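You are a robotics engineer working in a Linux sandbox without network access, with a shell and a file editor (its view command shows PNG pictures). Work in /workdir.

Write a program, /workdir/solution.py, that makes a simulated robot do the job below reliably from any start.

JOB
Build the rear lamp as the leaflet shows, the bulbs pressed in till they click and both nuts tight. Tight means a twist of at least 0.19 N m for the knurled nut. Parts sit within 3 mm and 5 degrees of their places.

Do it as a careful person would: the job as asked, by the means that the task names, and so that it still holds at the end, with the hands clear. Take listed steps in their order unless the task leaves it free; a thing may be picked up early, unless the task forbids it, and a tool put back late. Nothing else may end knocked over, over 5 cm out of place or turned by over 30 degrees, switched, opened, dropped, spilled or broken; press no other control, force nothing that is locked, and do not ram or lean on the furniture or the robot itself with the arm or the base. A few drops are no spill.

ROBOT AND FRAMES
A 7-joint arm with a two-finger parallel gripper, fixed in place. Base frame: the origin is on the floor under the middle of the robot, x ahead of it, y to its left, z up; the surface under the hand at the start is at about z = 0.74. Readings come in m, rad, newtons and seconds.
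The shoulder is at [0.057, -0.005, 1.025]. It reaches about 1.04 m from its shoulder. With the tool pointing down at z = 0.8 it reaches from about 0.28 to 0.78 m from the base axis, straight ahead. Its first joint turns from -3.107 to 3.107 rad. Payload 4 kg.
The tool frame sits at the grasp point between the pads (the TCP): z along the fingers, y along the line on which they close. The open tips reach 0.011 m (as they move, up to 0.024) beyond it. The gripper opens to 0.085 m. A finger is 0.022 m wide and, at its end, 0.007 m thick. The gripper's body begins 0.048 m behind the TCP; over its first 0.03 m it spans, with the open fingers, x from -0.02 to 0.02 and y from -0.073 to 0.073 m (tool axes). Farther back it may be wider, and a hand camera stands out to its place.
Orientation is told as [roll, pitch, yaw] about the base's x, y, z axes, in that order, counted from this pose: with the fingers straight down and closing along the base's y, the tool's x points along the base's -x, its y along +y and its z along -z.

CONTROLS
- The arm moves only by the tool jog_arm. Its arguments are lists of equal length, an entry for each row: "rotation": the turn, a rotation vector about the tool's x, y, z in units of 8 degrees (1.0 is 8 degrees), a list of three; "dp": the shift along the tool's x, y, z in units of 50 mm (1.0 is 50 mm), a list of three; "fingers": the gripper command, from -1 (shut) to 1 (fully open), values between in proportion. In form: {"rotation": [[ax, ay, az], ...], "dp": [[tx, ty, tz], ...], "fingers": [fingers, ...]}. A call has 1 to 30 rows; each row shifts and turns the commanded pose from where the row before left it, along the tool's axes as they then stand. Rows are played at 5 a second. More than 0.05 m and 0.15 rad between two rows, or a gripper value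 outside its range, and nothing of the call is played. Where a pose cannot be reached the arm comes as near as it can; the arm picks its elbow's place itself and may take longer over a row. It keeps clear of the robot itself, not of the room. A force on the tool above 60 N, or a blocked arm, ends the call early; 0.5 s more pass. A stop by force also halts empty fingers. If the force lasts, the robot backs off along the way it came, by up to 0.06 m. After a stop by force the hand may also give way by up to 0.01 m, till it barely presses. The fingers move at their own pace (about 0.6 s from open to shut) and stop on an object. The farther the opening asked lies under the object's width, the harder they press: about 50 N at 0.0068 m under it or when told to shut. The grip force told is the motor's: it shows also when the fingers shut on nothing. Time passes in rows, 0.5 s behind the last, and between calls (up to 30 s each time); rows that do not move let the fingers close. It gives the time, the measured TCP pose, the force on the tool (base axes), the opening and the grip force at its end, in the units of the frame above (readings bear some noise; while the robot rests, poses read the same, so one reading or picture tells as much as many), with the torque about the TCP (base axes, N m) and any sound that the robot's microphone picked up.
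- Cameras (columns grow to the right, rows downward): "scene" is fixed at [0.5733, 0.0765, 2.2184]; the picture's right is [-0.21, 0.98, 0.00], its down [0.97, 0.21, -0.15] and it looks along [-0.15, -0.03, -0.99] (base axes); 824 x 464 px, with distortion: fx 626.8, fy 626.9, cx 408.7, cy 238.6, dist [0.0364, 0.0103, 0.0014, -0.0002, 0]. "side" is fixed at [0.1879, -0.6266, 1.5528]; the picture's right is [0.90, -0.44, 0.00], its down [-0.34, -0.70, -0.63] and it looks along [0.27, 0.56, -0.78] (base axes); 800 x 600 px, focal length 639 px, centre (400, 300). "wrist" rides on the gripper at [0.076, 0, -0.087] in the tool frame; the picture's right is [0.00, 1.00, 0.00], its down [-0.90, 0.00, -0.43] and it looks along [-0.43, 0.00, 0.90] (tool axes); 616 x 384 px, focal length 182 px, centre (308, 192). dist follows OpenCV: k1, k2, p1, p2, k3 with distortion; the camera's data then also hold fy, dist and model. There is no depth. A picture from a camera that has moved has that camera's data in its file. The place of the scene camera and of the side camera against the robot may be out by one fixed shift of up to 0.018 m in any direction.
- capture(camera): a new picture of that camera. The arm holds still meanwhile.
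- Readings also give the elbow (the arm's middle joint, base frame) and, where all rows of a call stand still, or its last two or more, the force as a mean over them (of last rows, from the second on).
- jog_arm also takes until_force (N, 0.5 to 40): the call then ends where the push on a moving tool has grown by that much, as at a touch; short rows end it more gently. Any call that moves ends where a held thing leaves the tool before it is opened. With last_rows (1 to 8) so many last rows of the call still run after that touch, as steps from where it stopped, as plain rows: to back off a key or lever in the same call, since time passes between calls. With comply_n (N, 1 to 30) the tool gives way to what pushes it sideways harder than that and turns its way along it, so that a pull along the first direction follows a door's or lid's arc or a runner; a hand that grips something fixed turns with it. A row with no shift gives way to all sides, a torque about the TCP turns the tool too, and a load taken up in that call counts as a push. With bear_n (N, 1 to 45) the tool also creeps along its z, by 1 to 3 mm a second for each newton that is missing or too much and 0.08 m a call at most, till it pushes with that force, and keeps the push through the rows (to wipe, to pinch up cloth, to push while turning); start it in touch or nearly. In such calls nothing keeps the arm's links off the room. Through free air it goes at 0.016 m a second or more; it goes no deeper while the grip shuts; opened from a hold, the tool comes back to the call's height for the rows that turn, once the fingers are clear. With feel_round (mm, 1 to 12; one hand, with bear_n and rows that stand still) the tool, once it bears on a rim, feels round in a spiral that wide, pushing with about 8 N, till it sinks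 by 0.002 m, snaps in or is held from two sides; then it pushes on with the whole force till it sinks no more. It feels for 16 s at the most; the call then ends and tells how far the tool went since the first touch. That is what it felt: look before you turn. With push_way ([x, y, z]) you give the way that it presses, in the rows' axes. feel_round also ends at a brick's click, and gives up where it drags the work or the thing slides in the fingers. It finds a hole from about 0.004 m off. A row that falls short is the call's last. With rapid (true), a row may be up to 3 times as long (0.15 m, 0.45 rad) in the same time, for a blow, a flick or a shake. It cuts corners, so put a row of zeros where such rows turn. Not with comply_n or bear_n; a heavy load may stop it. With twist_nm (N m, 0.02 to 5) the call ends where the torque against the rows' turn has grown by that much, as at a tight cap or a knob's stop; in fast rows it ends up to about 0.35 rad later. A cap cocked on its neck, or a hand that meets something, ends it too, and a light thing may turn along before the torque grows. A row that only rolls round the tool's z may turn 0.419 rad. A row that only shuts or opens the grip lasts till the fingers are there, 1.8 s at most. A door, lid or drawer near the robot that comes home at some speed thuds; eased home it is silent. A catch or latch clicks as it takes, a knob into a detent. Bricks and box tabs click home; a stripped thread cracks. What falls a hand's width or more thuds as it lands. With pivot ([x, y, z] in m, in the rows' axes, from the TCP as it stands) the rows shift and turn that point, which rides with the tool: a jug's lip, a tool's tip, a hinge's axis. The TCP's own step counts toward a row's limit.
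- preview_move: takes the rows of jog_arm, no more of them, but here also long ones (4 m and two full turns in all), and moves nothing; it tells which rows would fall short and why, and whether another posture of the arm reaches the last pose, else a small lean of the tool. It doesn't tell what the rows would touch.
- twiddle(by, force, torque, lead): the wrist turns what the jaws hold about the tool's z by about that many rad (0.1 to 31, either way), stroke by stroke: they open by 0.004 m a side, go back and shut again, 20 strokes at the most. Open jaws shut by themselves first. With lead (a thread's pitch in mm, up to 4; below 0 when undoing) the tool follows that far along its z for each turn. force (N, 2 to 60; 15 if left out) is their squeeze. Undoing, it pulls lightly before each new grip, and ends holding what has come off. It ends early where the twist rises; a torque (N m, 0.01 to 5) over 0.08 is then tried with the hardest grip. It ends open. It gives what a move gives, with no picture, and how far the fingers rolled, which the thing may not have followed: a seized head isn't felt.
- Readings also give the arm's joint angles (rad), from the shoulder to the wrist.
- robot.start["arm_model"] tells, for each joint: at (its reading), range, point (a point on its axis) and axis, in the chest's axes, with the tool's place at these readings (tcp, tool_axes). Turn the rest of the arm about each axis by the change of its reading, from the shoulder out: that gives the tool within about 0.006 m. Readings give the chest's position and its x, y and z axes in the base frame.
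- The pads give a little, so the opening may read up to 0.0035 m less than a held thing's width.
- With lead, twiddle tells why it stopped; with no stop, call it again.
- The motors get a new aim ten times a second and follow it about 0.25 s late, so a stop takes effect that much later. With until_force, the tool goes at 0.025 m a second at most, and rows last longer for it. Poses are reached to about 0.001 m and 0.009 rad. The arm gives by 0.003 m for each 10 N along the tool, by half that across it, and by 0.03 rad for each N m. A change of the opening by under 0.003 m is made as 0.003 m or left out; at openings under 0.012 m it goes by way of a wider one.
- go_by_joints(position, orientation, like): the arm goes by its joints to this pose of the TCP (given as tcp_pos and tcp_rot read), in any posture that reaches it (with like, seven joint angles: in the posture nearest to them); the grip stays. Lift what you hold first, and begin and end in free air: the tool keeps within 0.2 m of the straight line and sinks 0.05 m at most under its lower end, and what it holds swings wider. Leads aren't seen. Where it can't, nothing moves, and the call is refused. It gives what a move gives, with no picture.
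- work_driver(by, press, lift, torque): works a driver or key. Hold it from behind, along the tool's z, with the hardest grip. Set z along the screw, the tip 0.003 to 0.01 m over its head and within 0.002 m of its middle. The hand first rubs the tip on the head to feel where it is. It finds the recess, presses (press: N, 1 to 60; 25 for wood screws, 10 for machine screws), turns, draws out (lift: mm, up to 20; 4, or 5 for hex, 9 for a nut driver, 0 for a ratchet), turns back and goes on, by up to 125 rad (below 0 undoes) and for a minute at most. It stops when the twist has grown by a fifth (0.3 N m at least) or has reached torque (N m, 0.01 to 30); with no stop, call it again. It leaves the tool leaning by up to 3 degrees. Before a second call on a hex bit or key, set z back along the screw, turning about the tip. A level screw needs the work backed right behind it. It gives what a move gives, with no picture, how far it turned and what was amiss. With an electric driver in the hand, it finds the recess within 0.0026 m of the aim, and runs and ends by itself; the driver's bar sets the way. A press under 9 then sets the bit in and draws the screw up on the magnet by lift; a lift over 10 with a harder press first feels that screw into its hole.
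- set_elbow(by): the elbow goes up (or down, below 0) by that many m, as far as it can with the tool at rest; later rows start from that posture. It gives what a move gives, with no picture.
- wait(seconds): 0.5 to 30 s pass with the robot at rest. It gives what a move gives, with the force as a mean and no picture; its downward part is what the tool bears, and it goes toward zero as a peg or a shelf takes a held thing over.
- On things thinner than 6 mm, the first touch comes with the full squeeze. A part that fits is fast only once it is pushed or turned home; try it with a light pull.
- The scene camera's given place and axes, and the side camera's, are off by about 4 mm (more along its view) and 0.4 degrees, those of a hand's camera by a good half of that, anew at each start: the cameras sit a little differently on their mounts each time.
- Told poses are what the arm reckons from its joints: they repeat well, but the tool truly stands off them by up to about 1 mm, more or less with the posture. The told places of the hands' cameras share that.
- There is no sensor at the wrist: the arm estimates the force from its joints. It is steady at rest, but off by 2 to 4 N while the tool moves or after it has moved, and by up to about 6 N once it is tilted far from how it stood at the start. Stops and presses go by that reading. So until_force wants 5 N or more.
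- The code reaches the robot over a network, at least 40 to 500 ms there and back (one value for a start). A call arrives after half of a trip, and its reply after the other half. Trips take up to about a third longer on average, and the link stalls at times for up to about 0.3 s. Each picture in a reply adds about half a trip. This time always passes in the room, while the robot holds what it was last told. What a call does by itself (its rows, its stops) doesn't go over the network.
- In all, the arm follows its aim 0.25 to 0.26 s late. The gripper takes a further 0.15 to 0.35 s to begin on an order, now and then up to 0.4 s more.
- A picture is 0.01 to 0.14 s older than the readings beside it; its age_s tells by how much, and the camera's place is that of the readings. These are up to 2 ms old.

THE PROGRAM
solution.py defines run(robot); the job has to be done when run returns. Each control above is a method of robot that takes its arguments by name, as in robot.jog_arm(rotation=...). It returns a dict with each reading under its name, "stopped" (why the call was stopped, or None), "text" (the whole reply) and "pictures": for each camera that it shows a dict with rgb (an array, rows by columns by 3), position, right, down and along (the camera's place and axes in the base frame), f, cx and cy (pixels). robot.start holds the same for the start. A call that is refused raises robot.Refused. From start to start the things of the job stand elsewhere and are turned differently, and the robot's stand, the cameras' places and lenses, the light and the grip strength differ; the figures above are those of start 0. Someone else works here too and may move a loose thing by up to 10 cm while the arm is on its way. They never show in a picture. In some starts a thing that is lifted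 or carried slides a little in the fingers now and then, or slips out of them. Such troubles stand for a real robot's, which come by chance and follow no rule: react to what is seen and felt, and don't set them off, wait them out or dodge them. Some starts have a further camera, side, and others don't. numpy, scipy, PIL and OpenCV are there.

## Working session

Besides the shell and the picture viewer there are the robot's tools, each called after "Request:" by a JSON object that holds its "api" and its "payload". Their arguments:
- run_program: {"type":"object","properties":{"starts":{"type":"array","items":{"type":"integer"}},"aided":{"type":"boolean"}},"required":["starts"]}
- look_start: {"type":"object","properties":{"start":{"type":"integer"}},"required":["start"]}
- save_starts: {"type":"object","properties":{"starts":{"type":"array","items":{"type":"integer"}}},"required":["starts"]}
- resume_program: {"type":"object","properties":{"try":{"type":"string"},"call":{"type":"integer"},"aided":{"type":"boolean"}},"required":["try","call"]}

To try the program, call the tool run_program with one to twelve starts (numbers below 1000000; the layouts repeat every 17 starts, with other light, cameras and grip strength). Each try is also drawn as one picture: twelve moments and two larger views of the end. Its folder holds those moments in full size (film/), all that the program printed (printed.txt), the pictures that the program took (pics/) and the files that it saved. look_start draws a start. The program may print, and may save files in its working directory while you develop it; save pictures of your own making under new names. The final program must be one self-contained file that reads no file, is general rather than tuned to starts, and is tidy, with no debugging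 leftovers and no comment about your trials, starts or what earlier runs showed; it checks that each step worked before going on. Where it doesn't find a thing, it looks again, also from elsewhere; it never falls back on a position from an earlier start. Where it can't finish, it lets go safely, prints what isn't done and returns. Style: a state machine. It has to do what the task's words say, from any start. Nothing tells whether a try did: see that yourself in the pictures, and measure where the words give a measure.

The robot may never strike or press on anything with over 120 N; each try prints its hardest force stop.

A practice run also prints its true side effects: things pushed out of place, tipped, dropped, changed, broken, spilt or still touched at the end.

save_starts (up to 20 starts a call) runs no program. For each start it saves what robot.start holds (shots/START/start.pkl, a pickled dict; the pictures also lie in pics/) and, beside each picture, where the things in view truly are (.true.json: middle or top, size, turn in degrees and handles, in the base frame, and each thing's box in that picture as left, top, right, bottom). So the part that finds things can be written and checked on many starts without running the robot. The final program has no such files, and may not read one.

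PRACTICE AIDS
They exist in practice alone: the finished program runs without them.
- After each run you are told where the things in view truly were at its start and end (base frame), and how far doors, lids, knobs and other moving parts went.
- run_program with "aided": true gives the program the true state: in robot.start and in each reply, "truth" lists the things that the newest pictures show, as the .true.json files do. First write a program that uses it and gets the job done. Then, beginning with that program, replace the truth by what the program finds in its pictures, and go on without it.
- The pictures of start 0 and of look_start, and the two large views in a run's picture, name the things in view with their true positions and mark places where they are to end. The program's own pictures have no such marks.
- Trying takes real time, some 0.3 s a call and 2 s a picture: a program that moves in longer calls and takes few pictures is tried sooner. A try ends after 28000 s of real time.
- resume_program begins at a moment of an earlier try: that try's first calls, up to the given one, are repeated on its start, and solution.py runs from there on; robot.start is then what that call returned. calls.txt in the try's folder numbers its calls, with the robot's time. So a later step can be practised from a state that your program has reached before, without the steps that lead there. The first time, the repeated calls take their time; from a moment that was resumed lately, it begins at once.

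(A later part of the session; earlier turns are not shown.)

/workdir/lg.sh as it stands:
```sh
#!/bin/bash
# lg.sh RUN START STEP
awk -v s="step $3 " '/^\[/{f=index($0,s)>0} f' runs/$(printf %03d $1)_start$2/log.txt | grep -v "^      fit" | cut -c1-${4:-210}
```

```bash
cd /workdir && ls runs/059_start305 runs/059_start305/* | head -60; tail -80 runs/059_start305/log.txt | grep -v "^      fit" | cut -c1-260
```

```text
runs/059_start305/calls.txt
runs/059_start305/film.png
runs/059_start305/log.txt
runs/059_start305/printed.txt
runs/059_start305/shots.pkl
runs/059_start305/snaps.pkl
runs/059_start305/solution.py

runs/059_start305:
calls.txt
film
film.png
log.txt
pics
printed.txt
shots.pkl
snaps.pkl
solution.py

runs/059_start305/film:
00_0s.png
01_86s.png
02_152s.png
03_238s.png
04_342s.png
05_501s.png
06_708s.png
07_875s.png
08_967s.png
09_1130s.png
10_1391s.png
11_1768s.png

runs/059_start305/pics:
000_scene.json
000_scene.png
000_side.json
000_side.png
000_wrist.json
000_wrist.png
007_wrist.json
007_wrist.png
008_scene.json
008_scene.png
009_side.json
009_side.png
014_wrist.json
014_wrist.png
015_scene.json
015_scene.png
016_side.json
016_side.png
020_wrist.json
020_wrist.png
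024_wrist.json
024_wrist.png
027_wrist.json
027_wrist.png
031_wrist.json
031_wrist.png
[bring] step 8 call 558 shot 120 t=1089 p=[0.144 0.674 0.803] q=[ 1.4  1.1 -0.3  0.7  0.3  1.3  2.4]
      held [-30.9  -0.   14.2] now [ 0.3  0.  -0.1] 0.1  TRUE [0.9 0.1 0.2] 0
      held [-30.9  -0.   14.2] now [ 0.2  0.1 -0. ] 0.1  TRUE [ 1.1 -0.3 -0.1] 0
    lined up [  0.1   0.7  49.3 125.1   1.3  49.4]
[insert] step 8 call 570 shot 122 t=1113 p=[0.508 0.396 0.838] q=[ 1.1  1.   0.7  1.2 -0.6  1.2 -1.1]
      height 49.4 (enough 25.0) low 49.2
      held [-30.9  -0.   14.2] now [ 0.2  0.1 -0.1] 0.2  TRUE [ 0.9 -0.1 -0.3] 0
      height 17.5 (enough 25.0) low 16.8
[check] step 8 call 576 shot 123 t=1126 p=[0.508 0.396 0.863] q=[ 1.1  0.9  0.7  1.2 -0.6  1.2 -1.1]
    seen bezel [ 0.6 -0.2  0.2] 0.006 end_step
    true [[0.1, -0.3, 20.3, 0]]
[find] step 9 call 578 shot 124 t=1127 p=[0.508 0.396 0.862] q=[ 1.1  0.9  0.7  1.2 -0.6  1.2 -1.1]
    found nut [0.3173 0.3482 0.7476] tilt 0.00 [([0.658, 0.105, 0.748], 0), ([0.319, 0.348, 0.748], 0)] cpu 2.5
[plan] step 9 call 587 shot 128 t=1143 p=[0.376 0.226 0.864] q=[ 0.9  0.4  0.4  2.  -0.2  0.8  0.5]
    grasp 99 cost 0.00 risk 0.00 ease 0.82 pitch 0.00 w 0.026/0.044 rest None plates 0 cpu 1.1
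[take] step 9 call 587 shot 128 t=1143 p=[0.376 0.226 0.864] q=[ 0.9  0.4  0.4  2.  -0.2  0.8  0.5]
[bring] step 9 call 598 shot 130 t=1166 p=[0.318 0.348 0.8  ] q=[ 0.8  0.6 -0.1  1.9  0.1  0.6  1.6]
      held [-0.1  0.  21.6] now [-0.  -0.  -0.3] 0.2  TRUE [ 0.4 -0.7 -1.7] 0
    lined up [125.3   0.2  39.  151.3  15.2  39.1]
[insert] step 9 call 605 shot 131 t=1181 p=[0.398 0.506 0.84 ] q=[ 1.3  1.   0.8  1.2 -0.7  1.2 -1.4]
      height 39.0 (enough 32.0) low 39.0
      #607 jog_arm t=1186 p=[0.3988, 0.5052, 0.8298] F=[1.0, -0.6, 1.0] T=[0.01, 0.1, 0.13] w=0.0259/18 stop='touch' heard=None 
      height 28.5 (enough 32.0) low 28.5
[gauge] step 9 call 609 shot 131 t=1189 p=[0.398 0.505 0.89 ] q=[ 1.3  0.9  0.8  1.1 -0.6  1.3 -1.4]
      #611 jog_arm t=1198 p=[0.3972, 0.5063, 0.8399] F=[0.3, -0.1, 0.8] T=[-0.03, 0.08, 0.08] w=0.0000/37 stop='touch' heard=None 
    gauge 4.0 true [([-466.8, 101.2, -55.2], 0), ([-0.5, -0.6, 5.8], 0)]
[run_down] step 9 call 614 shot 132 t=1200 p=[0.398 0.506 0.87 ] q=[ 1.1  0.9  0.4  1.1 -0.3  1.2  0.2]
      #618 twiddle t=1272 p=[0.3992, 0.5053, 0.824] F=[-0.2, 0.1, 1.6] T=[0.03, 0.03, 0.1] w=0.0381/0 stop='' heard=None 15.882
      #619 twiddle t=1303 p=[0.3987, 0.5052, 0.823] F=[-0.5, 0.7, 0.6] T=[-0.07, -0.13, 0.04] w=0.0381/0 stop='' heard=None 4.817
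[gauge] step 9 call 621 shot 132 t=1306 p=[0.399 0.505 0.884] q=[ 1.1  0.9  0.3  1.1 -0.2  1.2 -1.7]
      #623 jog_arm t=1315 p=[0.3979, 0.5062, 0.8371] F=[0.2, -1.2, 1.3] T=[0.24, -0.04, 0.07] w=0.0000/39 stop='touch' heard=None 
    gauge 1.2 true [([-466.8, 101.2, -55.2], 0), ([-0.5, -0.6, 2.8], 0)]
[find] step 10 call 626 shot 133 t=1318 p=[0.398 0.506 0.867] q=[ 0.9  0.9 -0.2  1.1  0.1  1.2 -0.1]
    found nut [0.6567 0.1051 0.7476] tilt 0.00 [([0.658, 0.105, 0.748], 0), ([0.399, 0.506, 0.806], 0)] cpu 1.5
[plan] step 10 call 636 shot 137 t=1335 p=[0.617 0.009 0.864] q=[ 0.   0.8  0.   1.3 -0.   1.   0.2]
    grasp 18 cost 0.00 risk 0.00 ease 1.00 pitch 0.00 w 0.026/0.044 rest None plates 0 cpu 0.7
[take] step 10 call 636 shot 137 t=1335 p=[0.617 0.009 0.864] q=[ 0.   0.8  0.   1.3 -0.   1.   0.2]
[bring] step 10 call 648 shot 139 t=1359 p=[0.656 0.105 0.8  ] q=[ 0.4  1.   0.5  1.2 -0.5  1.1 -1.9]
      held [ 0.2 -0.  21.6] now [ 0.  -0.   0.3] 0.3  TRUE [ 0.5 -0.6 -0.5] 0
    lined up [-125.     0.3   38.9 -124.9  -29.7   38.8]
[insert] step 10 call 657 shot 140 t=1374 p=[0.575 0.33  0.841] q=[ 0.8  0.9  0.4  1.1 -0.4  1.2 -1.7]
      height 38.9 (enough 32.0) low 38.9
      #659 jog_arm t=1379 p=[0.5755, 0.3291, 0.8308] F=[1.6, 0.0, 1.8] T=[-0.08, 0.19, 0.03] w=0.0252/19 stop='touch' heard=None 
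      height 29.0 (enough 32.0) low 29.0
[gauge] step 10 call 661 shot 140 t=1383 p=[0.575 0.329 0.891] q=[ 0.8  0.9  0.4  1.1 -0.3  1.3 -1.7]
      #663 jog_arm t=1391 p=[0.5747, 0.3299, 0.8401] F=[-1.0, -0.8, 1.8] T=[0.16, -0.14, 0.03] w=0.0000/39 stop='touch' heard=None 
    gauge 4.2 true [([-0.8, 0.1, 5.8], 0), ([249.5, -0.6, 2.8], 0)]
[run_down] step 10 call 666 shot 141 t=1394 p=[0.575 0.33  0.87 ] q=[ 0.6  0.9 -0.   1.1  0.   1.2 -0. ]
      #672 twiddle t=1469 p=[0.5757, 0.3289, 0.8238] F=[0.5, -0.1, 1.9] T=[0.06, 0.0, 0.05] w=0.0388/0 stop='' heard=None 15.708
      #673 twiddle t=1501 p=[0.5762, 0.3286, 0.8223] F=[0.9, -0.2, 0.6] T=[0.06, -0.02, -0.04] w=0.0388/0 stop='' heard=None 6.248
[gauge] step 10 call 675 shot 141 t=1504 p=[0.576 0.328 0.882] q=[ 0.8  0.9  0.6  1.1 -0.5  1.3 -2.8]
      #677 jog_arm t=1515 p=[0.5758, 0.329, 0.8368] F=[-0.1, 0.5, 4.0] T=[-0.11, -0.13, 0.01] w=0.0000/36 stop='touch' heard=None 
    gauge 0.9 true [([-0.8, 0.1, 2.8], 0), ([249.5, -0.6, 2.8], 0)]
[tighten] step 11 call 680 shot 142 t=1518 p=[0.576 0.329 0.867] q=[ 0.5  0.9 -0.1  1.1  0.1  1.2 -0. ]
      #686 twiddle t=1591 p=[0.5754, 0.3292, 0.8203] F=[0.5, -0.3, 0.2] T=[0.07, 0.01, -0.08] w=0.0388/0 stop='' heard=None 13.998
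      #687 twiddle t=1642 p=[0.5751, 0.3288, 0.8182] F=[-0.5, 0.4, 1.1] T=[-0.11, -0.16, 0.05] w=0.0388/0 stop='the twist at the wrist rose to the torque asked for' heard=None 6.266
    nuts [([-125.8, 0.1, 31.3], 35.0, 0), ([124.5, -0.6, 34.3], 175.0, 0)]
      #698 twiddle t=1705 p=[0.3991, 0.5049, 0.8242] F=[-0.3, -1.1, -0.7] T=[0.09, -0.02, -0.06] w=0.0385/0 stop='the twist at the wrist rose to the torque asked for' heard=None 3.351
    nuts [([-125.8, 0.1, 31.3], 44.0, 1), ([124.5, -0.6, 34.3], -32.0, 0)]
      #707 twiddle t=1732 p=[0.576, 0.3286, 0.8253] F=[-1.2, 2.2, 2.0] T=[-0.33, -0.28, -0.11] w=0.0385/0 stop='the twist at the wrist rose to the torque asked for' heard=None 0.017
    nuts [([-125.8, 0.1, 31.3], 44.0, 1), ([124.5, -0.6, 34.3], -32.0, 0)]
      #715 twiddle t=1757 p=[0.3996, 0.5052, 0.8248] F=[0.7, 1.4, 0.7] T=[-0.29, 0.07, -0.01] w=0.0392/0 stop='the twist at the wrist rose to the torque asked for' heard=None 0.297
    nuts [([-125.8, 0.1, 31.3], 44.0, 1), ([124.5, -0.6, 34.3], -41.0, 0)]
[withdraw] step 11 call 719 shot 146 t=1762 p=[0.399 0.505 0.885] q=[ 0.9  0.8 -0.1  1.1  0.1  1.2 -0.4]
[report] step 11 call 721 shot 146 t=1767 p=[0.339 0.415 1.12 ] q=[ 0.9  0.5 -0.1  1.   0.1  1.7 -0.4]
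>> the lamp is built
```

```bash
cd /workdir && cat src/00_head.py src/20_arm.py src/55_hand.py; cat hooks.py
```

```text
"""Builds the rear lamp: gasket, reflector, bulbs, lenses, bezel, nuts."""
import copy
import functools
import itertools
import math
import re

import cv2
import numpy as np
from scipy.spatial.transform import Rotation

# ---------------------------------------------------------------- the arm

OPEN = 0.085
ROW_SHIFT, ROW_TURN, MAX_ROWS = 0.05, math.radians(8), 30


def tip_reach(width):
    """How far the finger tips stand beyond the TCP at this opening."""
    return math.sqrt(0.0571 ** 2 - (width / 2 - 0.0049) ** 2) - 0.0327


class Trouble(Exception):
    """A step did not work; the state machine decides what to do about it."""


class Slip(Trouble):
    """The carried part has fallen."""


class Kinematics:
    """The arm's joints, from the model that the robot gives."""

    def __init__(self, start):
        model = start["arm_model"]
        chest = Pose(start["chest position"], np.array(start["chest axes"]).T)
        self.at = np.array(model["at"])
        self.low, self.high = np.array(model["range"]).T
        self.points = chest(model["point"])
        self.axes = np.array([unit(chest.R @ a) for a in model["axis"]])
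        self.tool = chest @ Pose(model["tcp"], Rotation.from_matrix(np.array(model["tool_axes"]).T).as_matrix())
        self.shoulder = vec(*self.points[0, :2], self.points[1, 2])
        self.upper = norm(self.points[3] - self.points[1])
        self.fore = norm(self.points[5] - self.points[3])
        self.hand = norm(self.tool.p - self.points[5])

    def forward(self, q):
        """The tool's pose, and each joint's point and axis."""
        R, p = np.eye(3), np.zeros(3)
        points, axes = np.empty((7, 3)), np.empty((7, 3))
        for i in range(7):
            points[i], axes[i] = R @ self.points[i] + p, R @ self.axes[i]
            R = R @ turn(self.axes[i] * (q[i] - self.at[i]))
            p = points[i] - R @ self.points[i]
        return Pose(p, R) @ self.tool, points, axes

    def slack(self, pose):
        """How much farther the wrist could stretch at this pose, in m."""
        return self.upper + self.fore - norm(pose.p - self.hand * pose.R[:, 2] - self.shoulder)

    def solve(self, pose, q, keep_elbow_up=False):
        """The joint angles next to q that reach the pose, limits aside; None if there are none."""
        q = np.array(q, float)
        for _ in range(40):
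            now, points, axes = self.forward(q)
            error = np.r_[pose.p - now.p, 0.3 * turn_of(pose.R @ now.R.T)]
            if norm(error) < 3e-4:
                return q
            J = np.vstack([np.cross(axes, now.p - points).T, 0.3 * axes.T])
            if keep_elbow_up:
                J[:, 2] = 0
            step = J.T @ np.linalg.solve(J @ J.T + 1e-4 * np.eye(6), error)
            q += step * min(1.0, 0.4 / max(np.abs(step).max(), 1e-9))
        return None

    def posture(self, pose):
        """The elbow-up joint angles for a pose; None if it is out of reach."""
        wrist = pose.p - self.hand * pose.R[:, 2] - self.shoulder
        a, b, c = self.upper, self.fore, norm(wrist)
        if not 0.25 < c < a + b - 0.002:
            return None
        lift = math.acos(wrist[2] / c) - math.acos((a * a + c * c - b * b) / (2 * a * c))
        bend = math.pi - math.acos((a * a + b * b - c * c) / (2 * a * b))
        q = vec(bearing(wrist), lift, 0, bend, 0, 0, 0)
        straight, _, axes = self.forward(q)
        ahead, side = straight.R[:, 2], axes[5]
        q[5] = norm(swing(ahead, pose.R[:, 2]))
        q[4] = swing(side, unit(np.cross(ahead, pose.R[:, 2]))) @ axes[4]
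        bent, _, axes = self.forward(q)
        q[6] = turn_of(pose.R @ bent.R.T) @ axes[6]
        return self.solve(pose, q, keep_elbow_up=True)

    def margin(self, q):
        """The least distance of any joint from its ends, in rad."""
        return -1.0 if q is None else float(np.minimum(q - self.low, self.high - q).min())

    def ease(self, pose):
        """Above 0 where the pose is well within reach and away from a straight wrist; 1 is ample."""
        q = self.posture(pose)
        if q is None:
            return -1.0
        return min(1.0, (self.slack(pose) - 0.008) / 0.04, (self.margin(q) - 0.15) / 0.35, (abs(q[5]) - 0.3) / 0.3)

    def follow(self, path, q):
        """The least joint margin along a path of poses."""
        least = math.inf
        for pose in path:
            q = self.solve(pose, q)
            if q is None:
                return -1.0
            least = min(least, self.margin(q))
        return least


def line(a, b, shift=0.04, extra_turns=0, least_rows=1):
    """Poses from a to b, a row apart; the lean and the turn about the vertical change evenly."""
    leans = [swing(-UP, pose.R[:, 2]) for pose in (a, b)]
    yaws = [bearing((turn(-lean) @ pose.R @ TOOL_DOWN)[:, 0]) for lean, pose in zip(leans, (a, b))]
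    spin = wrap(yaws[1] - yaws[0]) + 2 * math.pi * extra_turns
    rows = max(least_rows, math.ceil(norm(b.p - a.p) / shift), math.ceil((abs(spin) + norm(leans[1] - leans[0])) / 0.12))
    return [Pose(a.p + (b.p - a.p) * t,
                 turn(leans[0] + (leans[1] - leans[0]) * t) @ turn(UP * (yaws[0] + spin * t)) @ TOOL_DOWN)
            for t in np.arange(1, rows + 1) / rows]


def arc(a, b, centre, dip, extra_turns):
    """Poses from a to b that swing round a vertical axis, drawn in towards it by dip on the way."""
    start, end = flat(a.p - centre), flat(b.p - centre)
    sweep = wrap(bearing(end) - bearing(start))
    length = math.hypot(max(norm(start), norm(end)) * sweep, abs(norm(end) - norm(start)) + math.pi * dip)
    poses = line(a, b, 0.03, extra_turns, math.ceil(length / 0.035))
    for k, pose in enumerate(poses, 1):
        t = k / len(poses)
        radius = norm(start) + (norm(end) - norm(start)) * t
        radius = max(radius - dip * math.sin(math.pi * t), min(radius, 0.42))
        pose.p[:2] = (centre + radius * heading(bearing(start) + sweep * t))[:2]
    return poses


class Arm:
    """Moves the tool to poses in the base frame and keeps the last readings."""

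    def __init__(self, robot):
        self.robot = robot
        self.kin = Kinematics(robot.start)
        self.opening = robot.start["width"]
        self.load_width = None
        self.heard = ""
        self.read(robot.start)
        self.aim = self.pose

    def read(self, reply):
        self.reply = reply
        self.pose = Pose(reply["tcp_pos"], Rotation.from_euler("xyz", reply["tcp_rot"]).as_matrix() @ TOOL_DOWN)
        self.joints = np.array(reply["joint angles"])
        self.width = reply["width"]
        self.force = np.array(reply.get("mean force", reply["wrist_force"]))
        self.stopped = reply["stopped"] or ""
        self.heard += str(reply.get("heard") or "")

    def ask(self, name, **arguments):
        try:
            self.read(getattr(self.robot, name)(**arguments))
        except self.robot.Refused as refusal:
            raise Trouble(f"{name} was refused: {refusal}") from None

    def grips(self, width, wider=0.006):
        """Whether the fingers press on something of about that width; they get a second to do so."""
        def pressing():
            return -0.006 < self.width - width < wider and self.reply["gripper_force"] > 4

        if not pressing():
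            stopped = self.stopped
            self.ask("wait", seconds=1.0)
            self.stopped = stopped
        return pressing()

    def call(self, name, **arguments):
        """Runs a control that leaves the aim where the tool ends, and watches the load."""
        self.ask(name, **arguments)
        self.aim = self.pose
        if self.load_width and not self.grips(self.load_width):
            self.load_width = None
            raise Slip("the part left the fingers")

    def jog(self, rows, **options):
        """Plays poses as the rows of one call; returns the number of the row that the tool got to."""
        steps = [a.inv() @ b for a, b in zip([self.aim] + rows, rows)]
        self.call("jog_arm", rotation=[(turn_of(step.R) / ROW_TURN).tolist() for step in steps],
                  dp=[(step.p / ROW_SHIFT).tolist() for step in steps],
                  fingers=[float(np.clip(2 * self.opening / OPEN - 1, -1, 1))] * len(steps), **options)
        reached = int(np.argmin([self.miss(row) for row in rows])) if self.stopped else len(rows) - 1
        aim = Pose(self.pose.p, rows[reached].R) if self.stopped else rows[reached]
        if norm(turn_of(aim.R.T @ self.pose.R)) < 0.03 and norm(aim.p - self.pose.p) < (0.04 if self.force[2] > 15 else 0.025):
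            self.aim = aim
        return reached

    def play(self, path, **options):
        """Plays a path, also on past a jolt of the load in the fingers; False if the robot stopped early."""
        jolts = 0
        while path:
            path = path[self.jog(path[:MAX_ROWS], **options) + 1:]
            if "left the tool" in self.stopped and jolts < 3:
                jolts += 1
                path = line(self.aim, path[0]) + path[1:] if path else path
            elif self.stopped:
                return False
        return True

    def miss(self, goal, lever=0.1):
        """How far the tool is from a goal; turns count by their effect at the lever's length."""
        return norm(goal.p - self.pose.p) + lever * norm(turn_of(goal.R @ self.pose.R.T))

    def move(self, goal, shift=0.04, **options):
        """A straight move; False if it was stopped."""
        return self.play(line(self.aim, goal, shift), **options)

    def feel(self, height, shift, force=6.0):
        """Goes straight down to a height of the TCP; False if it touched something before."""
        return self.move(self.aim.at_height(height), shift, until_force=force)

    def settle(self, goal, lever=0.03, within=0.0006, tries=4):
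        """Takes out what is left between the measured pose and a goal close by."""
        for _ in range(tries):
            if self.miss(goal, lever) < within:
                break
            shift, spin = goal.p - self.pose.p, turn_of(goal.R @ self.pose.R.T)
            path = line(self.aim, Pose(self.aim.p + 0.7 * shift, turn(0.7 * spin) @ self.aim.R))
            self.play(path + path[-1:])
        self.aim = Pose(self.pose.p, self.aim.R)

    def press(self, most):
        """Pushes straight down, a little harder each time, till something clicks; steers out any sideways push."""
        start, unloaded = self.pose, self.force
        for _ in range(24):
            if self.heard or self.force[2] > most or self.pose.p[2] < start.p[2] - 0.008:
                break
            steer = flat(0.0002 * (self.force - unloaded) + 0.5 * (start.p - self.pose.p))
            if not self.move(self.aim.shifted(steer - 0.002 * UP), 0.0012):
                break
        self.move(start, 0.008)

    def grip(self, opening):
        if opening > self.width:
            self.load_width = None
        if opening != self.opening:
            self.opening = opening
            self.play([self.aim])

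    def rest(self):
        self.play([self.aim] * 2)

    def repose(self, goal):
        """Goes by the joints to a pose high above the bench, with the elbow up; in stages, short ones if the wrist turns over."""
        posture = self.kin.posture(goal)
        if self.kin.margin(posture) <= 0:
            raise Trouble("a pose is out of reach")
        stride = 1.3 if self.joints[5] > 0 else 0.4
        for stage in np.linspace(self.joints, posture, int(abs(posture - self.joints)[:6].max() / stride) + 2)[1:]:
            pose = self.kin.forward(stage)[0]
            angles = Rotation.from_matrix(pose.R @ TOOL_DOWN).as_euler("xyz")
            self.call("go_by_joints", position=pose.p.tolist(), orientation=angles.tolist(), like=stage.tolist())

    def hulls(self):
        """Convex pieces that together hold the whole arm."""
        _, joints, _ = self.kin.forward(self.joints)
        ball = np.array([unit(p) for p in box_corners((-1, 0, 1), (-1, 0, 1), (-1, 0, 1))])
        chain = [(self.kin.shoulder - UP * 0.3, 0.13), (self.kin.shoulder, 0.08), (joints[3], 0.08), (joints[5], 0.07),
                 (self.pose((0.02, 0, -0.15)), 0.085), (self.pose((0, 0, -0.03)), 0.08)]
        return [np.vstack([a + ra * ball, b + rb * ball]) for (a, ra), (b, rb) in zip(chain, chain[1:])]


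# ---------------------------------------------------------------- the hand with its camera

HIGH = 1.12
LOOKING = 0.078


class Hand:
    """Moves the arm round the bench, carries a part and takes the pictures."""

    def __init__(self, robot):
        self.robot, self.arm, self.bench, self.mount = robot, Arm(robot), Bench(), Mount()
        self.fixed = {name: np.zeros(3) for name in robot.start["pictures"] if name != "wrist"}
        self.part, self.held, self.holds, self.edgewise = None, None, [], False

    @property
    def carries(self):
        return self.arm.load_width is not None

    def points(self):
        own = [finger_points(self.arm.width, self.arm.width), hand_points(self.arm.width)]
        return np.vstack(own + ([self.held(self.part.body)] if self.carries else []))

    def azimuth(self, point):
        return bearing(point - self.arm.kin.shoulder)

    def routes(self, goal):
        """The ways to a pose, best first; a load is kept over the bench."""
        routes = self.bench.routes(self.arm.aim, goal, self.points(), self.arm.kin.shoulder)
        return sorted(routes, key=lambda route: len(route) + (10 * self.bench.overhang(route) if self.carries else 0))

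    def go(self, goal):
        if not self.travel(goal):
            raise Trouble("a pose could not be reached")

    def travel(self, goal):
        """Travels towards a pose over everything that stands on the bench; False if the arm falls short of it."""
        arm = self.arm
        least = min(0.1, arm.kin.margin(arm.joints) - 0.02)
        route = next((route for route in self.routes(goal) if arm.kin.follow(route, arm.joints) > least), None)
        if route and not arm.play(route) and "force" in arm.stopped:
            raise Trouble("the hand met something on its way")
        if self.arrive(goal):
            return True
        self.rise()
        arm.repose(self.lookout(self.azimuth(goal.p)))
        arm.play(max(self.routes(goal), key=lambda route: min(0.1, arm.kin.follow(route, arm.joints))))
        return self.arrive(goal)

    def arrive(self, goal):
        """Makes up for a small shortfall; whether the tool is at the pose then."""
        arm = self.arm
        if arm.miss(goal, 0.0) > 0.002 and arm.miss(goal) < 0.015:
            arm.aim = arm.pose
            arm.move(goal)
        return arm.miss(goal) < 0.008

    def rise(self):
        """Goes up clear of the bench and draws in."""
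        arm = self.arm
        arm.move(arm.aim.at_height(max(arm.aim.p[2], TABLE + 0.12)))
        outwards = flat(arm.aim.p - arm.kin.shoulder)
        arm.move(arm.aim.shifted(-unit(outwards) * max(0.0, norm(outwards) - 0.5)).at_height(HIGH))

    def lookout(self, azimuth):
        """A pose high up and near the shoulder, not so far round that the hand would meet the robot's body."""
< truncated lines 338-342 >
... return Pose(point, tool_axes(self.azimuth(point) + math.pi))

    def look(self):
        self.arm.rest()
        return View(self.robot.capture(camera="wrist")["pictures"]["wrist"], self.arm.width, self.mount)

    def look_round(self):
        """New pictures from the fixed cameras, by name, with the arm left out."""
        views = {}
        for name, shift in self.fixed.items():
            views[name] = View(self.robot.capture(camera=name)["pictures"][name]).masked(self.arm.hulls())
            views[name].camera = views[name].told.shifted(shift)
        return views

    def viewpoint(self, target, distance, yaw, pitch, slant):
        """The tool's pose that puts the camera at a distance from a target, looking down at that slant."""
        sight = tool_axes(yaw, slant)[:, 2]
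        return Pose(target - distance * sight, tool_axes(yaw, pitch)) @ Pose(-CAMERA_AT)

    def look_from(self, options):
        """Takes a picture from the best of some (cost, pose); None if the hand can be at none of them."""
        points = self.points()
        clear = [(cost, self.arm.kin.ease(pose), pose) for cost, pose in options
                 if self.bench.headroom(pose(points), TABLE + CLUTTER + 0.012, 0.015) > 0]
        rated = [(cost - ease, pose) for cost, ease, pose in clear if ease > 0]
        if not rated:
            return None
        self.travel(min(rated, key=lambda entry: entry[0])[1])
        return self.look()

    def look_at(self, target, distance=0.2):
        """Looks at a point from above, as straight down as it can."""
        outwards = self.azimuth(target) + math.pi
        return self.look_from([(abs(slant) + 0.3 * abs(swivel) + 5 * farther,
                                self.viewpoint(target, distance + farther, outwards + swivel, pitch, slant))
                               for swivel in (0.0, 0.8, -0.8, 1.6, -1.6) for farther in (0.0, 0.04)
                               for pitch, slant in ((-0.35, 0.0), (0.0, 0.1), (-0.6, -0.3), (-0.85, -0.5), (0.0, 0.4), (0.3, 0.4))])

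    def look_from_beside(self):
        """Looks at the same place as before, from a hand's width to one side."""
        return self.look_from([(5 * (higher - abs(aside)), (self.arm.aim @ Pose((0, aside, 0))).raised(higher))
                               for aside in (0.09, -0.09, 0.05, -0.05) for higher in (0.0, 0.04)])

    def look_at_load(self):
        """Takes a picture and finds the carried part in the hand anew; returns the view with the part left out."""
        view = self.look()
        held, slid = fit_held(view, self.part, self.holds)
        self.held = held or self.held
        if slid:
            self.holds.append(held)
        return view.masked([(view.tool @ self.held)(self.part.body)])

    def make_room(self):
        """Spreads the fingers a little, which eases aside a loose neighbour that stopped them on their way down."""
        arm, opening = self.arm, self.arm.opening
        arm.grip(min(OPEN, opening + 0.009))
        arm.move(arm.aim.raised(0.005))
        arm.grip(opening)

    def close(self, part, pose, grasp):
        """Shuts the fingers on a part, which squares it up between the pads; a plate that leans may come up on edge."""
        arm = self.arm
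        arm.grip(max(0.0, grasp.width - part.squeeze))
        gripped = arm.grips(grasp.width, part.wider)
        self.edgewise = not gripped and part in PLATES and pose.tilt > 0.2 and 0.0005 < arm.width < min(0.02, grasp.width - 0.01)
        if self.edgewise:
            pose = part.on_edge(pose, grasp.tool)
        elif not gripped:
            arm.grip(grasp.opening)
            raise Trouble(f"the fingers did not close on the {part.name}")
        error = arm.pose.inv() @ grasp.tool
        self.held = Pose(error.p * (1, 0, 1), turn(turn_of(error.R) * (0, 1, 0))) @ grasp.tool.inv() @ pose
        self.part, self.holds, arm.load_width = part, [self.held], arm.width

    def let_go(self, gap=0.006):
        self.arm.grip(min(OPEN, self.arm.width + 2 * gap))
        self.arm.move(self.arm.aim.raised(0.06), 0.02)

    def set_down(self, gap=0.008):
        """Lowers whatever is between the fingers till it bears on something, and lets go."""
        self.arm.load_width = None
        self.arm.feel(TABLE + 0.005, 0.004)
        self.let_go(gap)




# ==== practice hooks (never part of the final file)
import pickle, time, traceback, builtins, io, base64, zlib
np.set_printoptions(precision=4, suppress=True, linewidth=220)
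_S = {'shots': [], 'job': None, 'state': '', 'truth': None, 'n': 0, 'snaps': {}, 'log': None, 'brief': []}
def log(*a):
    _S['log'].write(' '.join(str(x) for x in a) + '\n'); _S['log'].flush()
def print(*a):
    log('>>', *a); j = _S['job']; _S['brief'].append('%s@%d/%d' % (' '.join(str(x) for x in a)[:60].replace('trouble: ', '!'), len(j.bench.fitted), _S['n']))
def _true(part):
    return [t for t in (_S['truth'] or []) if part.name in t['name']]
def _parts(): return list({id(p): p for p, _ in STEPS}.values())
def _plain(o):
    if isinstance(o, Part): return ('@part', o.name)
    if isinstance(o, (Pose, Mount, Bench, Grasp)): return ('@obj', type(o).__name__, {k: _plain(v) for k, v in o.__dict__.items()})
    if isinstance(o, (View, _Spy, Job, Hand, Arm, Kinematics)): return ('@skip',)
    if isinstance(o, np.ndarray): return o
    if callable(o): return ('@state', getattr(o, '__name__', ''))
    if isinstance(o, (list, tuple)): return type(o)(_plain(x) for x in o)
    if isinstance(o, dict): return {k: _plain(v) for k, v in o.items() if k not in ('pictures',)}
    return o
def _fancy(o, job):
    if isinstance(o, tuple) and o and isinstance(o[0], str) and o[0][:1] == '@':
        if o[0] == '@part': return next(p for p in _parts() if p.name == o[1])
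        if o[0] == '@state': return getattr(job, o[1], None)
        if o[0] == '@skip': return None
        C = globals()[o[1]]; x = C() if C is not Grasp else object.__new__(C); x.__dict__.update({k: _fancy(v, job) for k, v in o[2].items()}); return x
    if isinstance(o, (list, tuple)): return type(o)(_fancy(x, job) for x in o)
    if isinstance(o, dict): return {k: _fancy(v, job) for k, v in o.items()}
    return o
class _Spy:
    def __init__(self, robot, start): self._r = robot; self.start = start; self.Refused = robot.Refused
    def __getattr__(self, name):
        f = getattr(self._r, name)
        def call(**kw):
            r = f(**kw); _S['n'] += 1
            if r.get('truth') is not None and (name == 'capture' and kw['camera'] == 'wrist'): _S['truth'] = r['truth']
            if name == 'capture':
                j = _S['job']; p = dict(r['pictures'][kw['camera']]); m = j.hand.mount
                p['rgb'] = cv2.imencode('.png', p['rgb'])[1]
                _S['shots'].append(dict(tag='%s %s' % (_S['state'], kw['camera']), pic=p, width=j.arm.width, mount=(m.true.p, m.true.R), cam=kw['camera'], call=_S['n'], truth=r.get('truth'), step=len(j.bench.fitted), shift=j.hand.fixed.get(kw['camera']),
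                    joints=j.arm.joints, lamp=j.bench.lamp and (j.bench.lamp.p, j.bench.lamp.R), leaflet=j.bench.leaflet and (j.bench.leaflet.p, j.bench.leaflet.R), held=j.hand.held and (j.hand.held.p, j.hand.held.R), pose=j.pose and (j.pose.p, j.pose.R)))
            elif r.get('stopped') or r.get('heard') or name == 'twiddle' or _S['state'] in VERBOSE:
                st = r.get('stopped') or ''
                log('      #%d %s t=%.0f p=%s F=%s T=%s w=%.4f/%.0f stop=%r heard=%r %s' % (_S['n'], name, r['clock'], r['tcp_pos'], r['wrist_force'], r['torque'], r['width'], r['gripper_force'], 'touch' if 'as was asked' in st else st[:200], r.get('heard'), r.get('fingers rolled', '')))
                if 'left the tool' in st: _S['brief'].append('SLIP(%s)' % _S['state'])
                if 'thud' in str(r.get('heard')): _S['brief'].append('THUD(%s)' % _S['state'])
            return r
        return call
VERBOSE = ('drag',)
def _wrap_state(name):
    f = getattr(Job, name)
    def g(self):
        _S['state'] = name; a = self.arm
        _S['snaps'][_S['n']] = (name, [_plain(o.__dict__) for o in (self, self.hand, self.arm)])
        log('[%s] step %d call %d shot %d t=%.0f p=%s q=%s' % (name, len(self.bench.fitted), _S['n'], len(_S['shots']), a.reply['clock'], a.pose.p.round(3), a.joints.round(1)))
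        t0 = time.process_time(); r = f(self)
        if name == 'survey' or name == 'calibrate':
            m = self.hand.mount
            log('    lamp', self.bench.lamp.p, round(self.bench.lamp.yaw, 4), 'leaflet', self.bench.leaflet.p, round(self.bench.leaflet.yaw, 2), 'mount', ((m.true.p - m.told.p) * 1000).round(1), (turn_of(m.true.R @ m.told.R.T) * 1000).round(1))
        if name == 'find' and self.pose: log('    found', self.part.name, self.pose(self.part.body.mean(0)), 'tilt %.2f' % math.acos(min(1, self.pose.R[2, 2])), [(t['centre'], t['tilt']) for t in _true(self.part)], 'cpu %.1f' % (time.process_time() - t0))
        if name == 'plan':
            g_ = self.part.grasps(self.pose)[self.choice]
            log('    grasp', self.choice, 'cost %.2f risk %.2f ease %.2f pitch %.2f w %.3f/%.3f' % (g_.cost, self.bench.risk(g_.tool, g_.opening, g_.width, [self.view]), self.kin.ease(g_.tool), g_.tool.tilt, g_.width, g_.opening), 'rest', self.resting_place and self.resting_place.p, 'plates', len(self.bench.plates), 'cpu %.1f' % (time.process_time() - t0))
        if name == 'bring' and self.hand.carries: log('    lined up', ((self.bench.lamp.inv() @ a.pose @ self.hand.held)([(0, 0, 0), (self.part.lever, 0, 0)]).ravel() * 1000).round(1))
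        if name == 'gauge':
            _S['state'] = 'peek'; self.hand.look(); log('    gauge %.1f' % (self.nut_height * 1000), 'true', [((self.bench.lamp.inv()(t['centre']) * 1000 - vec(self.x * 1000, 0, 31.5)).round(1).tolist(), t['tilt']) for t in _true(NUT)])
        if name == 'check':
            log('    seen', self.part.name, self.pose and (self.bench.lamp.inv()(self.pose.p) * 1000 - vec(self.x, 0, self.part.seat) * 1000).round(1), self.pose and round(self.pose.tilt, 3), r.__name__)
            if _S['truth']: log('    true', [(self.bench.lamp.inv()(t['centre']) * 1000).round(1).tolist() + [t['tilt']] for t in _true(self.part)])
        return r
    g.__name__ = name; setattr(Job, name, g)
for _n in 'survey calibrate find plan take drag lay_down bring insert draw_out look_in_socket press gauge run_down check tighten recover give_up withdraw report'.split():
    _wrap_state(_n)
_fp, _cal, _fh, _height, _letgo, _fallen, _go, _play = fit_pose, calibrate, fit_held, Job.heights, Hand.let_go, Bench.locate_fallen, Hand.go, Arm.play
def fit_pose(sights, guess, sigma, reaches=(6, 3, 1.5, 1.5)):
    P, f = _fp(sights, guess, sigma, reaches)
    if _S['state'] not in ('find', 'plan'): log('      fit', np.round(f.x * 1000, 1), 'share %.2f n %d' % (f.share, f.count))
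    return P, f
def fit_held(view, part, holds):
    h, slid = _fh(view, part, holds); held = holds[0]
    c = vec(0, 0, (part.body[:, 2].max() + part.body[:, 2].min()) / 2)
    T = _true(part); tt = min(T, key=lambda t: norm(vec(*t['centre']) - view.tool.p)) if T else None
    log('      held', (held(c) * 1000).round(1), 'now', h and ((h(c) - held(c)) * 1000).round(1), h and round(math.degrees((view.tool @ h).tilt), 1), 'SLID' if slid else '',
        'TRUE', tt and ((view.tool.inv()(tt['centre']) - held(c)) * 1000).round(1), tt and tt['tilt'])
    if slid or not h: _S['brief'].append('%s@%d' % ('slid' if slid else 'unseen', len(_S['job'].bench.fitted)))
    return h, slid
def height(self):
    h = _height(self); log('      height %.1f (enough %.1f) low %.1f' % (h.max() * 1000, self.part.enough * 1000, h.min() * 1000)); return h
Job.heights = height
def let_go(self, gap=0.006):
    _letgo(self, gap)
    if _S['state'] == 'tighten' and _S['truth']:
        self.look(); log('    nuts', [((self.bench.lamp.inv()(t['centre']) * 1000).round(1).tolist(), t.get('yaw'), t['tilt']) for t in _true(NUT)])
Hand.let_go = let_go
def locate_fallen(self, views, part, near):
    t0 = time.process_time(); p = _fallen(self, views, part, near)
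    log('      fallen near', near, '->', p and p(part.body.mean(0)), p and p.R[:, 2], [(t['centre'], t['tilt']) for t in _true(part)], 'cpu %.1f' % (time.process_time() - t0)); return p
Bench.locate_fallen = locate_fallen
DROPS = {}
def go(self, goal):
    step = len(self.bench.fitted)
    _S['drop'] = DROPS.pop(step) if _S['state'] == 'bring' and self.carries and step in DROPS else None
    return _go(self, goal)
def play(self, path, **options):
    t = _S.pop('drop', None)
    if t is not None:
        k = max(1, int(len(path) * t)); _play(self, path[:k]); log('    INJECTED DROP at', self.pose.p, _S['job'].bench.lamp.inv()(self.pose.p)); _S['brief'].append('DROP')
        self.robot.jog_arm(rotation=[[0, 0, 0]] * 3, dp=[[0, 0, 0]] * 3, fingers=[min(1.0, 2 * (self.width + 0.012) / OPEN - 1)] * 3)
        self.load_width = None; raise Slip('the part left the fingers')
    try: return _play(self, path, **options)
    except Slip:
        L = _S['job'].bench.lamp.inv()
        log('      slip on path', [((L(r.p) * 1000).round().astype(int).tolist(), round(r.yaw, 2)) for r in path[::max(1, len(path) // 12)]], 'rows', len(path), 'at', L(self.pose.p), round(self.pose.yaw, 2)); raise
Hand.go, Arm.play = go, play
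def calibrate(views, mount, housing):
    r = _cal(views, mount, housing); log('      cal', np.round(r[2].x * 1000, 1), 'share %.2f n %d' % (r[2].share, r[2].count)); return r
def run(robot):
    _S['log'] = open('log.txt', 'w'); start = dict(robot.start); snap = None
    if 'SNAPSHOT' in globals():
        first, _S['n'], snap = pickle.loads(zlib.decompress(base64.b64decode(SNAPSHOT))); start = {**first, **{k: v for k, v in start.items() if k not in ('pictures', 'arm_model')}}
    else: first = {**start, 'pictures': dict.fromkeys(start['pictures'])}
    job = _S['job'] = Job(_Spy(robot, start))
    if 'PLAN_DROPS' in globals(): DROPS.update(PLAN_DROPS(np.random.default_rng(zlib.crc32(repr(first['joint angles']).encode() + bytes(np.asarray(robot.start['pictures']['scene']['rgb'][::50, ::50]).ravel()) if not snap else b'')))); log('drops', DROPS)
    try:
        if snap:
            for o, d in zip((job, job.hand, job.arm), snap[1]):
                o.__dict__.update({k: _fancy(v, job) for k, v in d.items() if not (isinstance(v, tuple) and v == ('@skip',)) and k != 'survey_views'})
            job.bench = job.hand.bench
            state = getattr(job, snap[0])
            if 'RESUME' in globals(): state = RESUME(job) or state
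            job.run(state)
        else: job.run(job.survey)
    except BaseException: log(traceback.format_exc()); builtins.print(traceback.format_exc()[-600:])
    finally:
        pickle.dump(_S['shots'], open('shots.pkl', 'wb')); pickle.dump((first, _S['snaps']), open('snaps.pkl', 'wb')); builtins.print('; '.join(_S['brief'])[-700:])
```

```bash
cd /workdir && cat runs/059_start305/printed.txt | cut -c1-600; tail -45 runs/059_start305/calls.txt | cut -c1-220; ./lg.sh 59 305 8 | head -40
```

```text
slid@1; slid@2; slid@4; the lamp is built@11/721
677 1515.4 s jog_arm
678 1516.8 s jog_arm
679 1518.2 s jog_arm
680 1518.7 s capture
681 1521.3 s jog_arm
682 1523.9 s jog_arm
683 1525.3 s jog_arm
684 1526.7 s jog_arm
685 1528.1 s jog_arm
686 1590.7 s twiddle
687 1642.1 s twiddle
688 1643.6 s jog_arm
689 1645.4 s jog_arm
690 1646.8 s jog_arm
691 1647.3 s capture
692 1651.5 s jog_arm
693 1654.1 s jog_arm
694 1655.5 s jog_arm
695 1656.8 s jog_arm
696 1658.3 s jog_arm
697 1659.7 s jog_arm
698 1704.6 s twiddle
699 1706.2 s jog_arm
700 1708.0 s jog_arm
701 1709.5 s jog_arm
702 1709.9 s capture
703 1713.7 s jog_arm
704 1716.3 s jog_arm
705 1717.7 s jog_arm
706 1719.0 s jog_arm
707 1731.5 s twiddle
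708 1732.9 s jog_arm
709 1734.6 s jog_arm
710 1736.0 s jog_arm
711 1736.5 s capture
712 1740.0 s jog_arm
713 1742.7 s jog_arm
714 1744.1 s jog_arm
715 1757.4 s twiddle
716 1759.0 s jog_arm
717 1760.9 s jog_arm
718 1762.3 s jog_arm
719 1762.8 s capture
720 1764.2 s jog_arm
721 1767.4 s jog_arm
[find] step 8 call 539 shot 114 t=1042 p=[0.406 0.415 0.879] q=[ 1.1  0.7  0.4  1.4 -0.3  1.1  0.2]
    found bezel [0.1645 0.6952 0.7566] tilt 0.00 [([0.165, 0.697, 0.757], 0)] cpu 10.4
[plan] step 8 call 547 shot 118 t=1064 p=[0.249 0.645 0.844] q=[ 1.4  0.8  0.2  1.4 -0.3  0.6  0.4]
    grasp 116 cost 0.00 risk 0.00 ease 1.00 pitch 0.00 w 0.058/0.078 rest None plates 0 cpu 1.8
[take] step 8 call 547 shot 118 t=1064 p=[0.249 0.645 0.844] q=[ 1.4  0.8  0.2  1.4 -0.3  0.6  0.4]
[bring] step 8 call 558 shot 120 t=1089 p=[0.144 0.674 0.803] q=[ 1.4  1.1 -0.3  0.7  0.3  1.3  2.4]
      held [-30.9  -0.   14.2] now [ 0.3  0.  -0.1] 0.1  TRUE [0.9 0.1 0.2] 0
      held [-30.9  -0.   14.2] now [ 0.2  0.1 -0. ] 0.1  TRUE [ 1.1 -0.3 -0.1] 0
    lined up [  0.1   0.7  49.3 125.1   1.3  49.4]
[insert] step 8 call 570 shot 122 t=1113 p=[0.508 0.396 0.838] q=[ 1.1  1.   0.7  1.2 -0.6  1.2 -1.1]
      height 49.4 (enough 25.0) low 49.2
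      held [-30.9  -0.   14.2] now [ 0.2  0.1 -0.1] 0.2  TRUE [ 0.9 -0.1 -0.3] 0
      height 17.5 (enough 25.0) low 16.8
[check] step 8 call 576 shot 123 t=1126 p=[0.508 0.396 0.863] q=[ 1.1  0.9  0.7  1.2 -0.6  1.2 -1.1]
    seen bezel [ 0.6 -0.2  0.2] 0.006 end_step
    true [[0.1, -0.3, 20.3, 0]]
```

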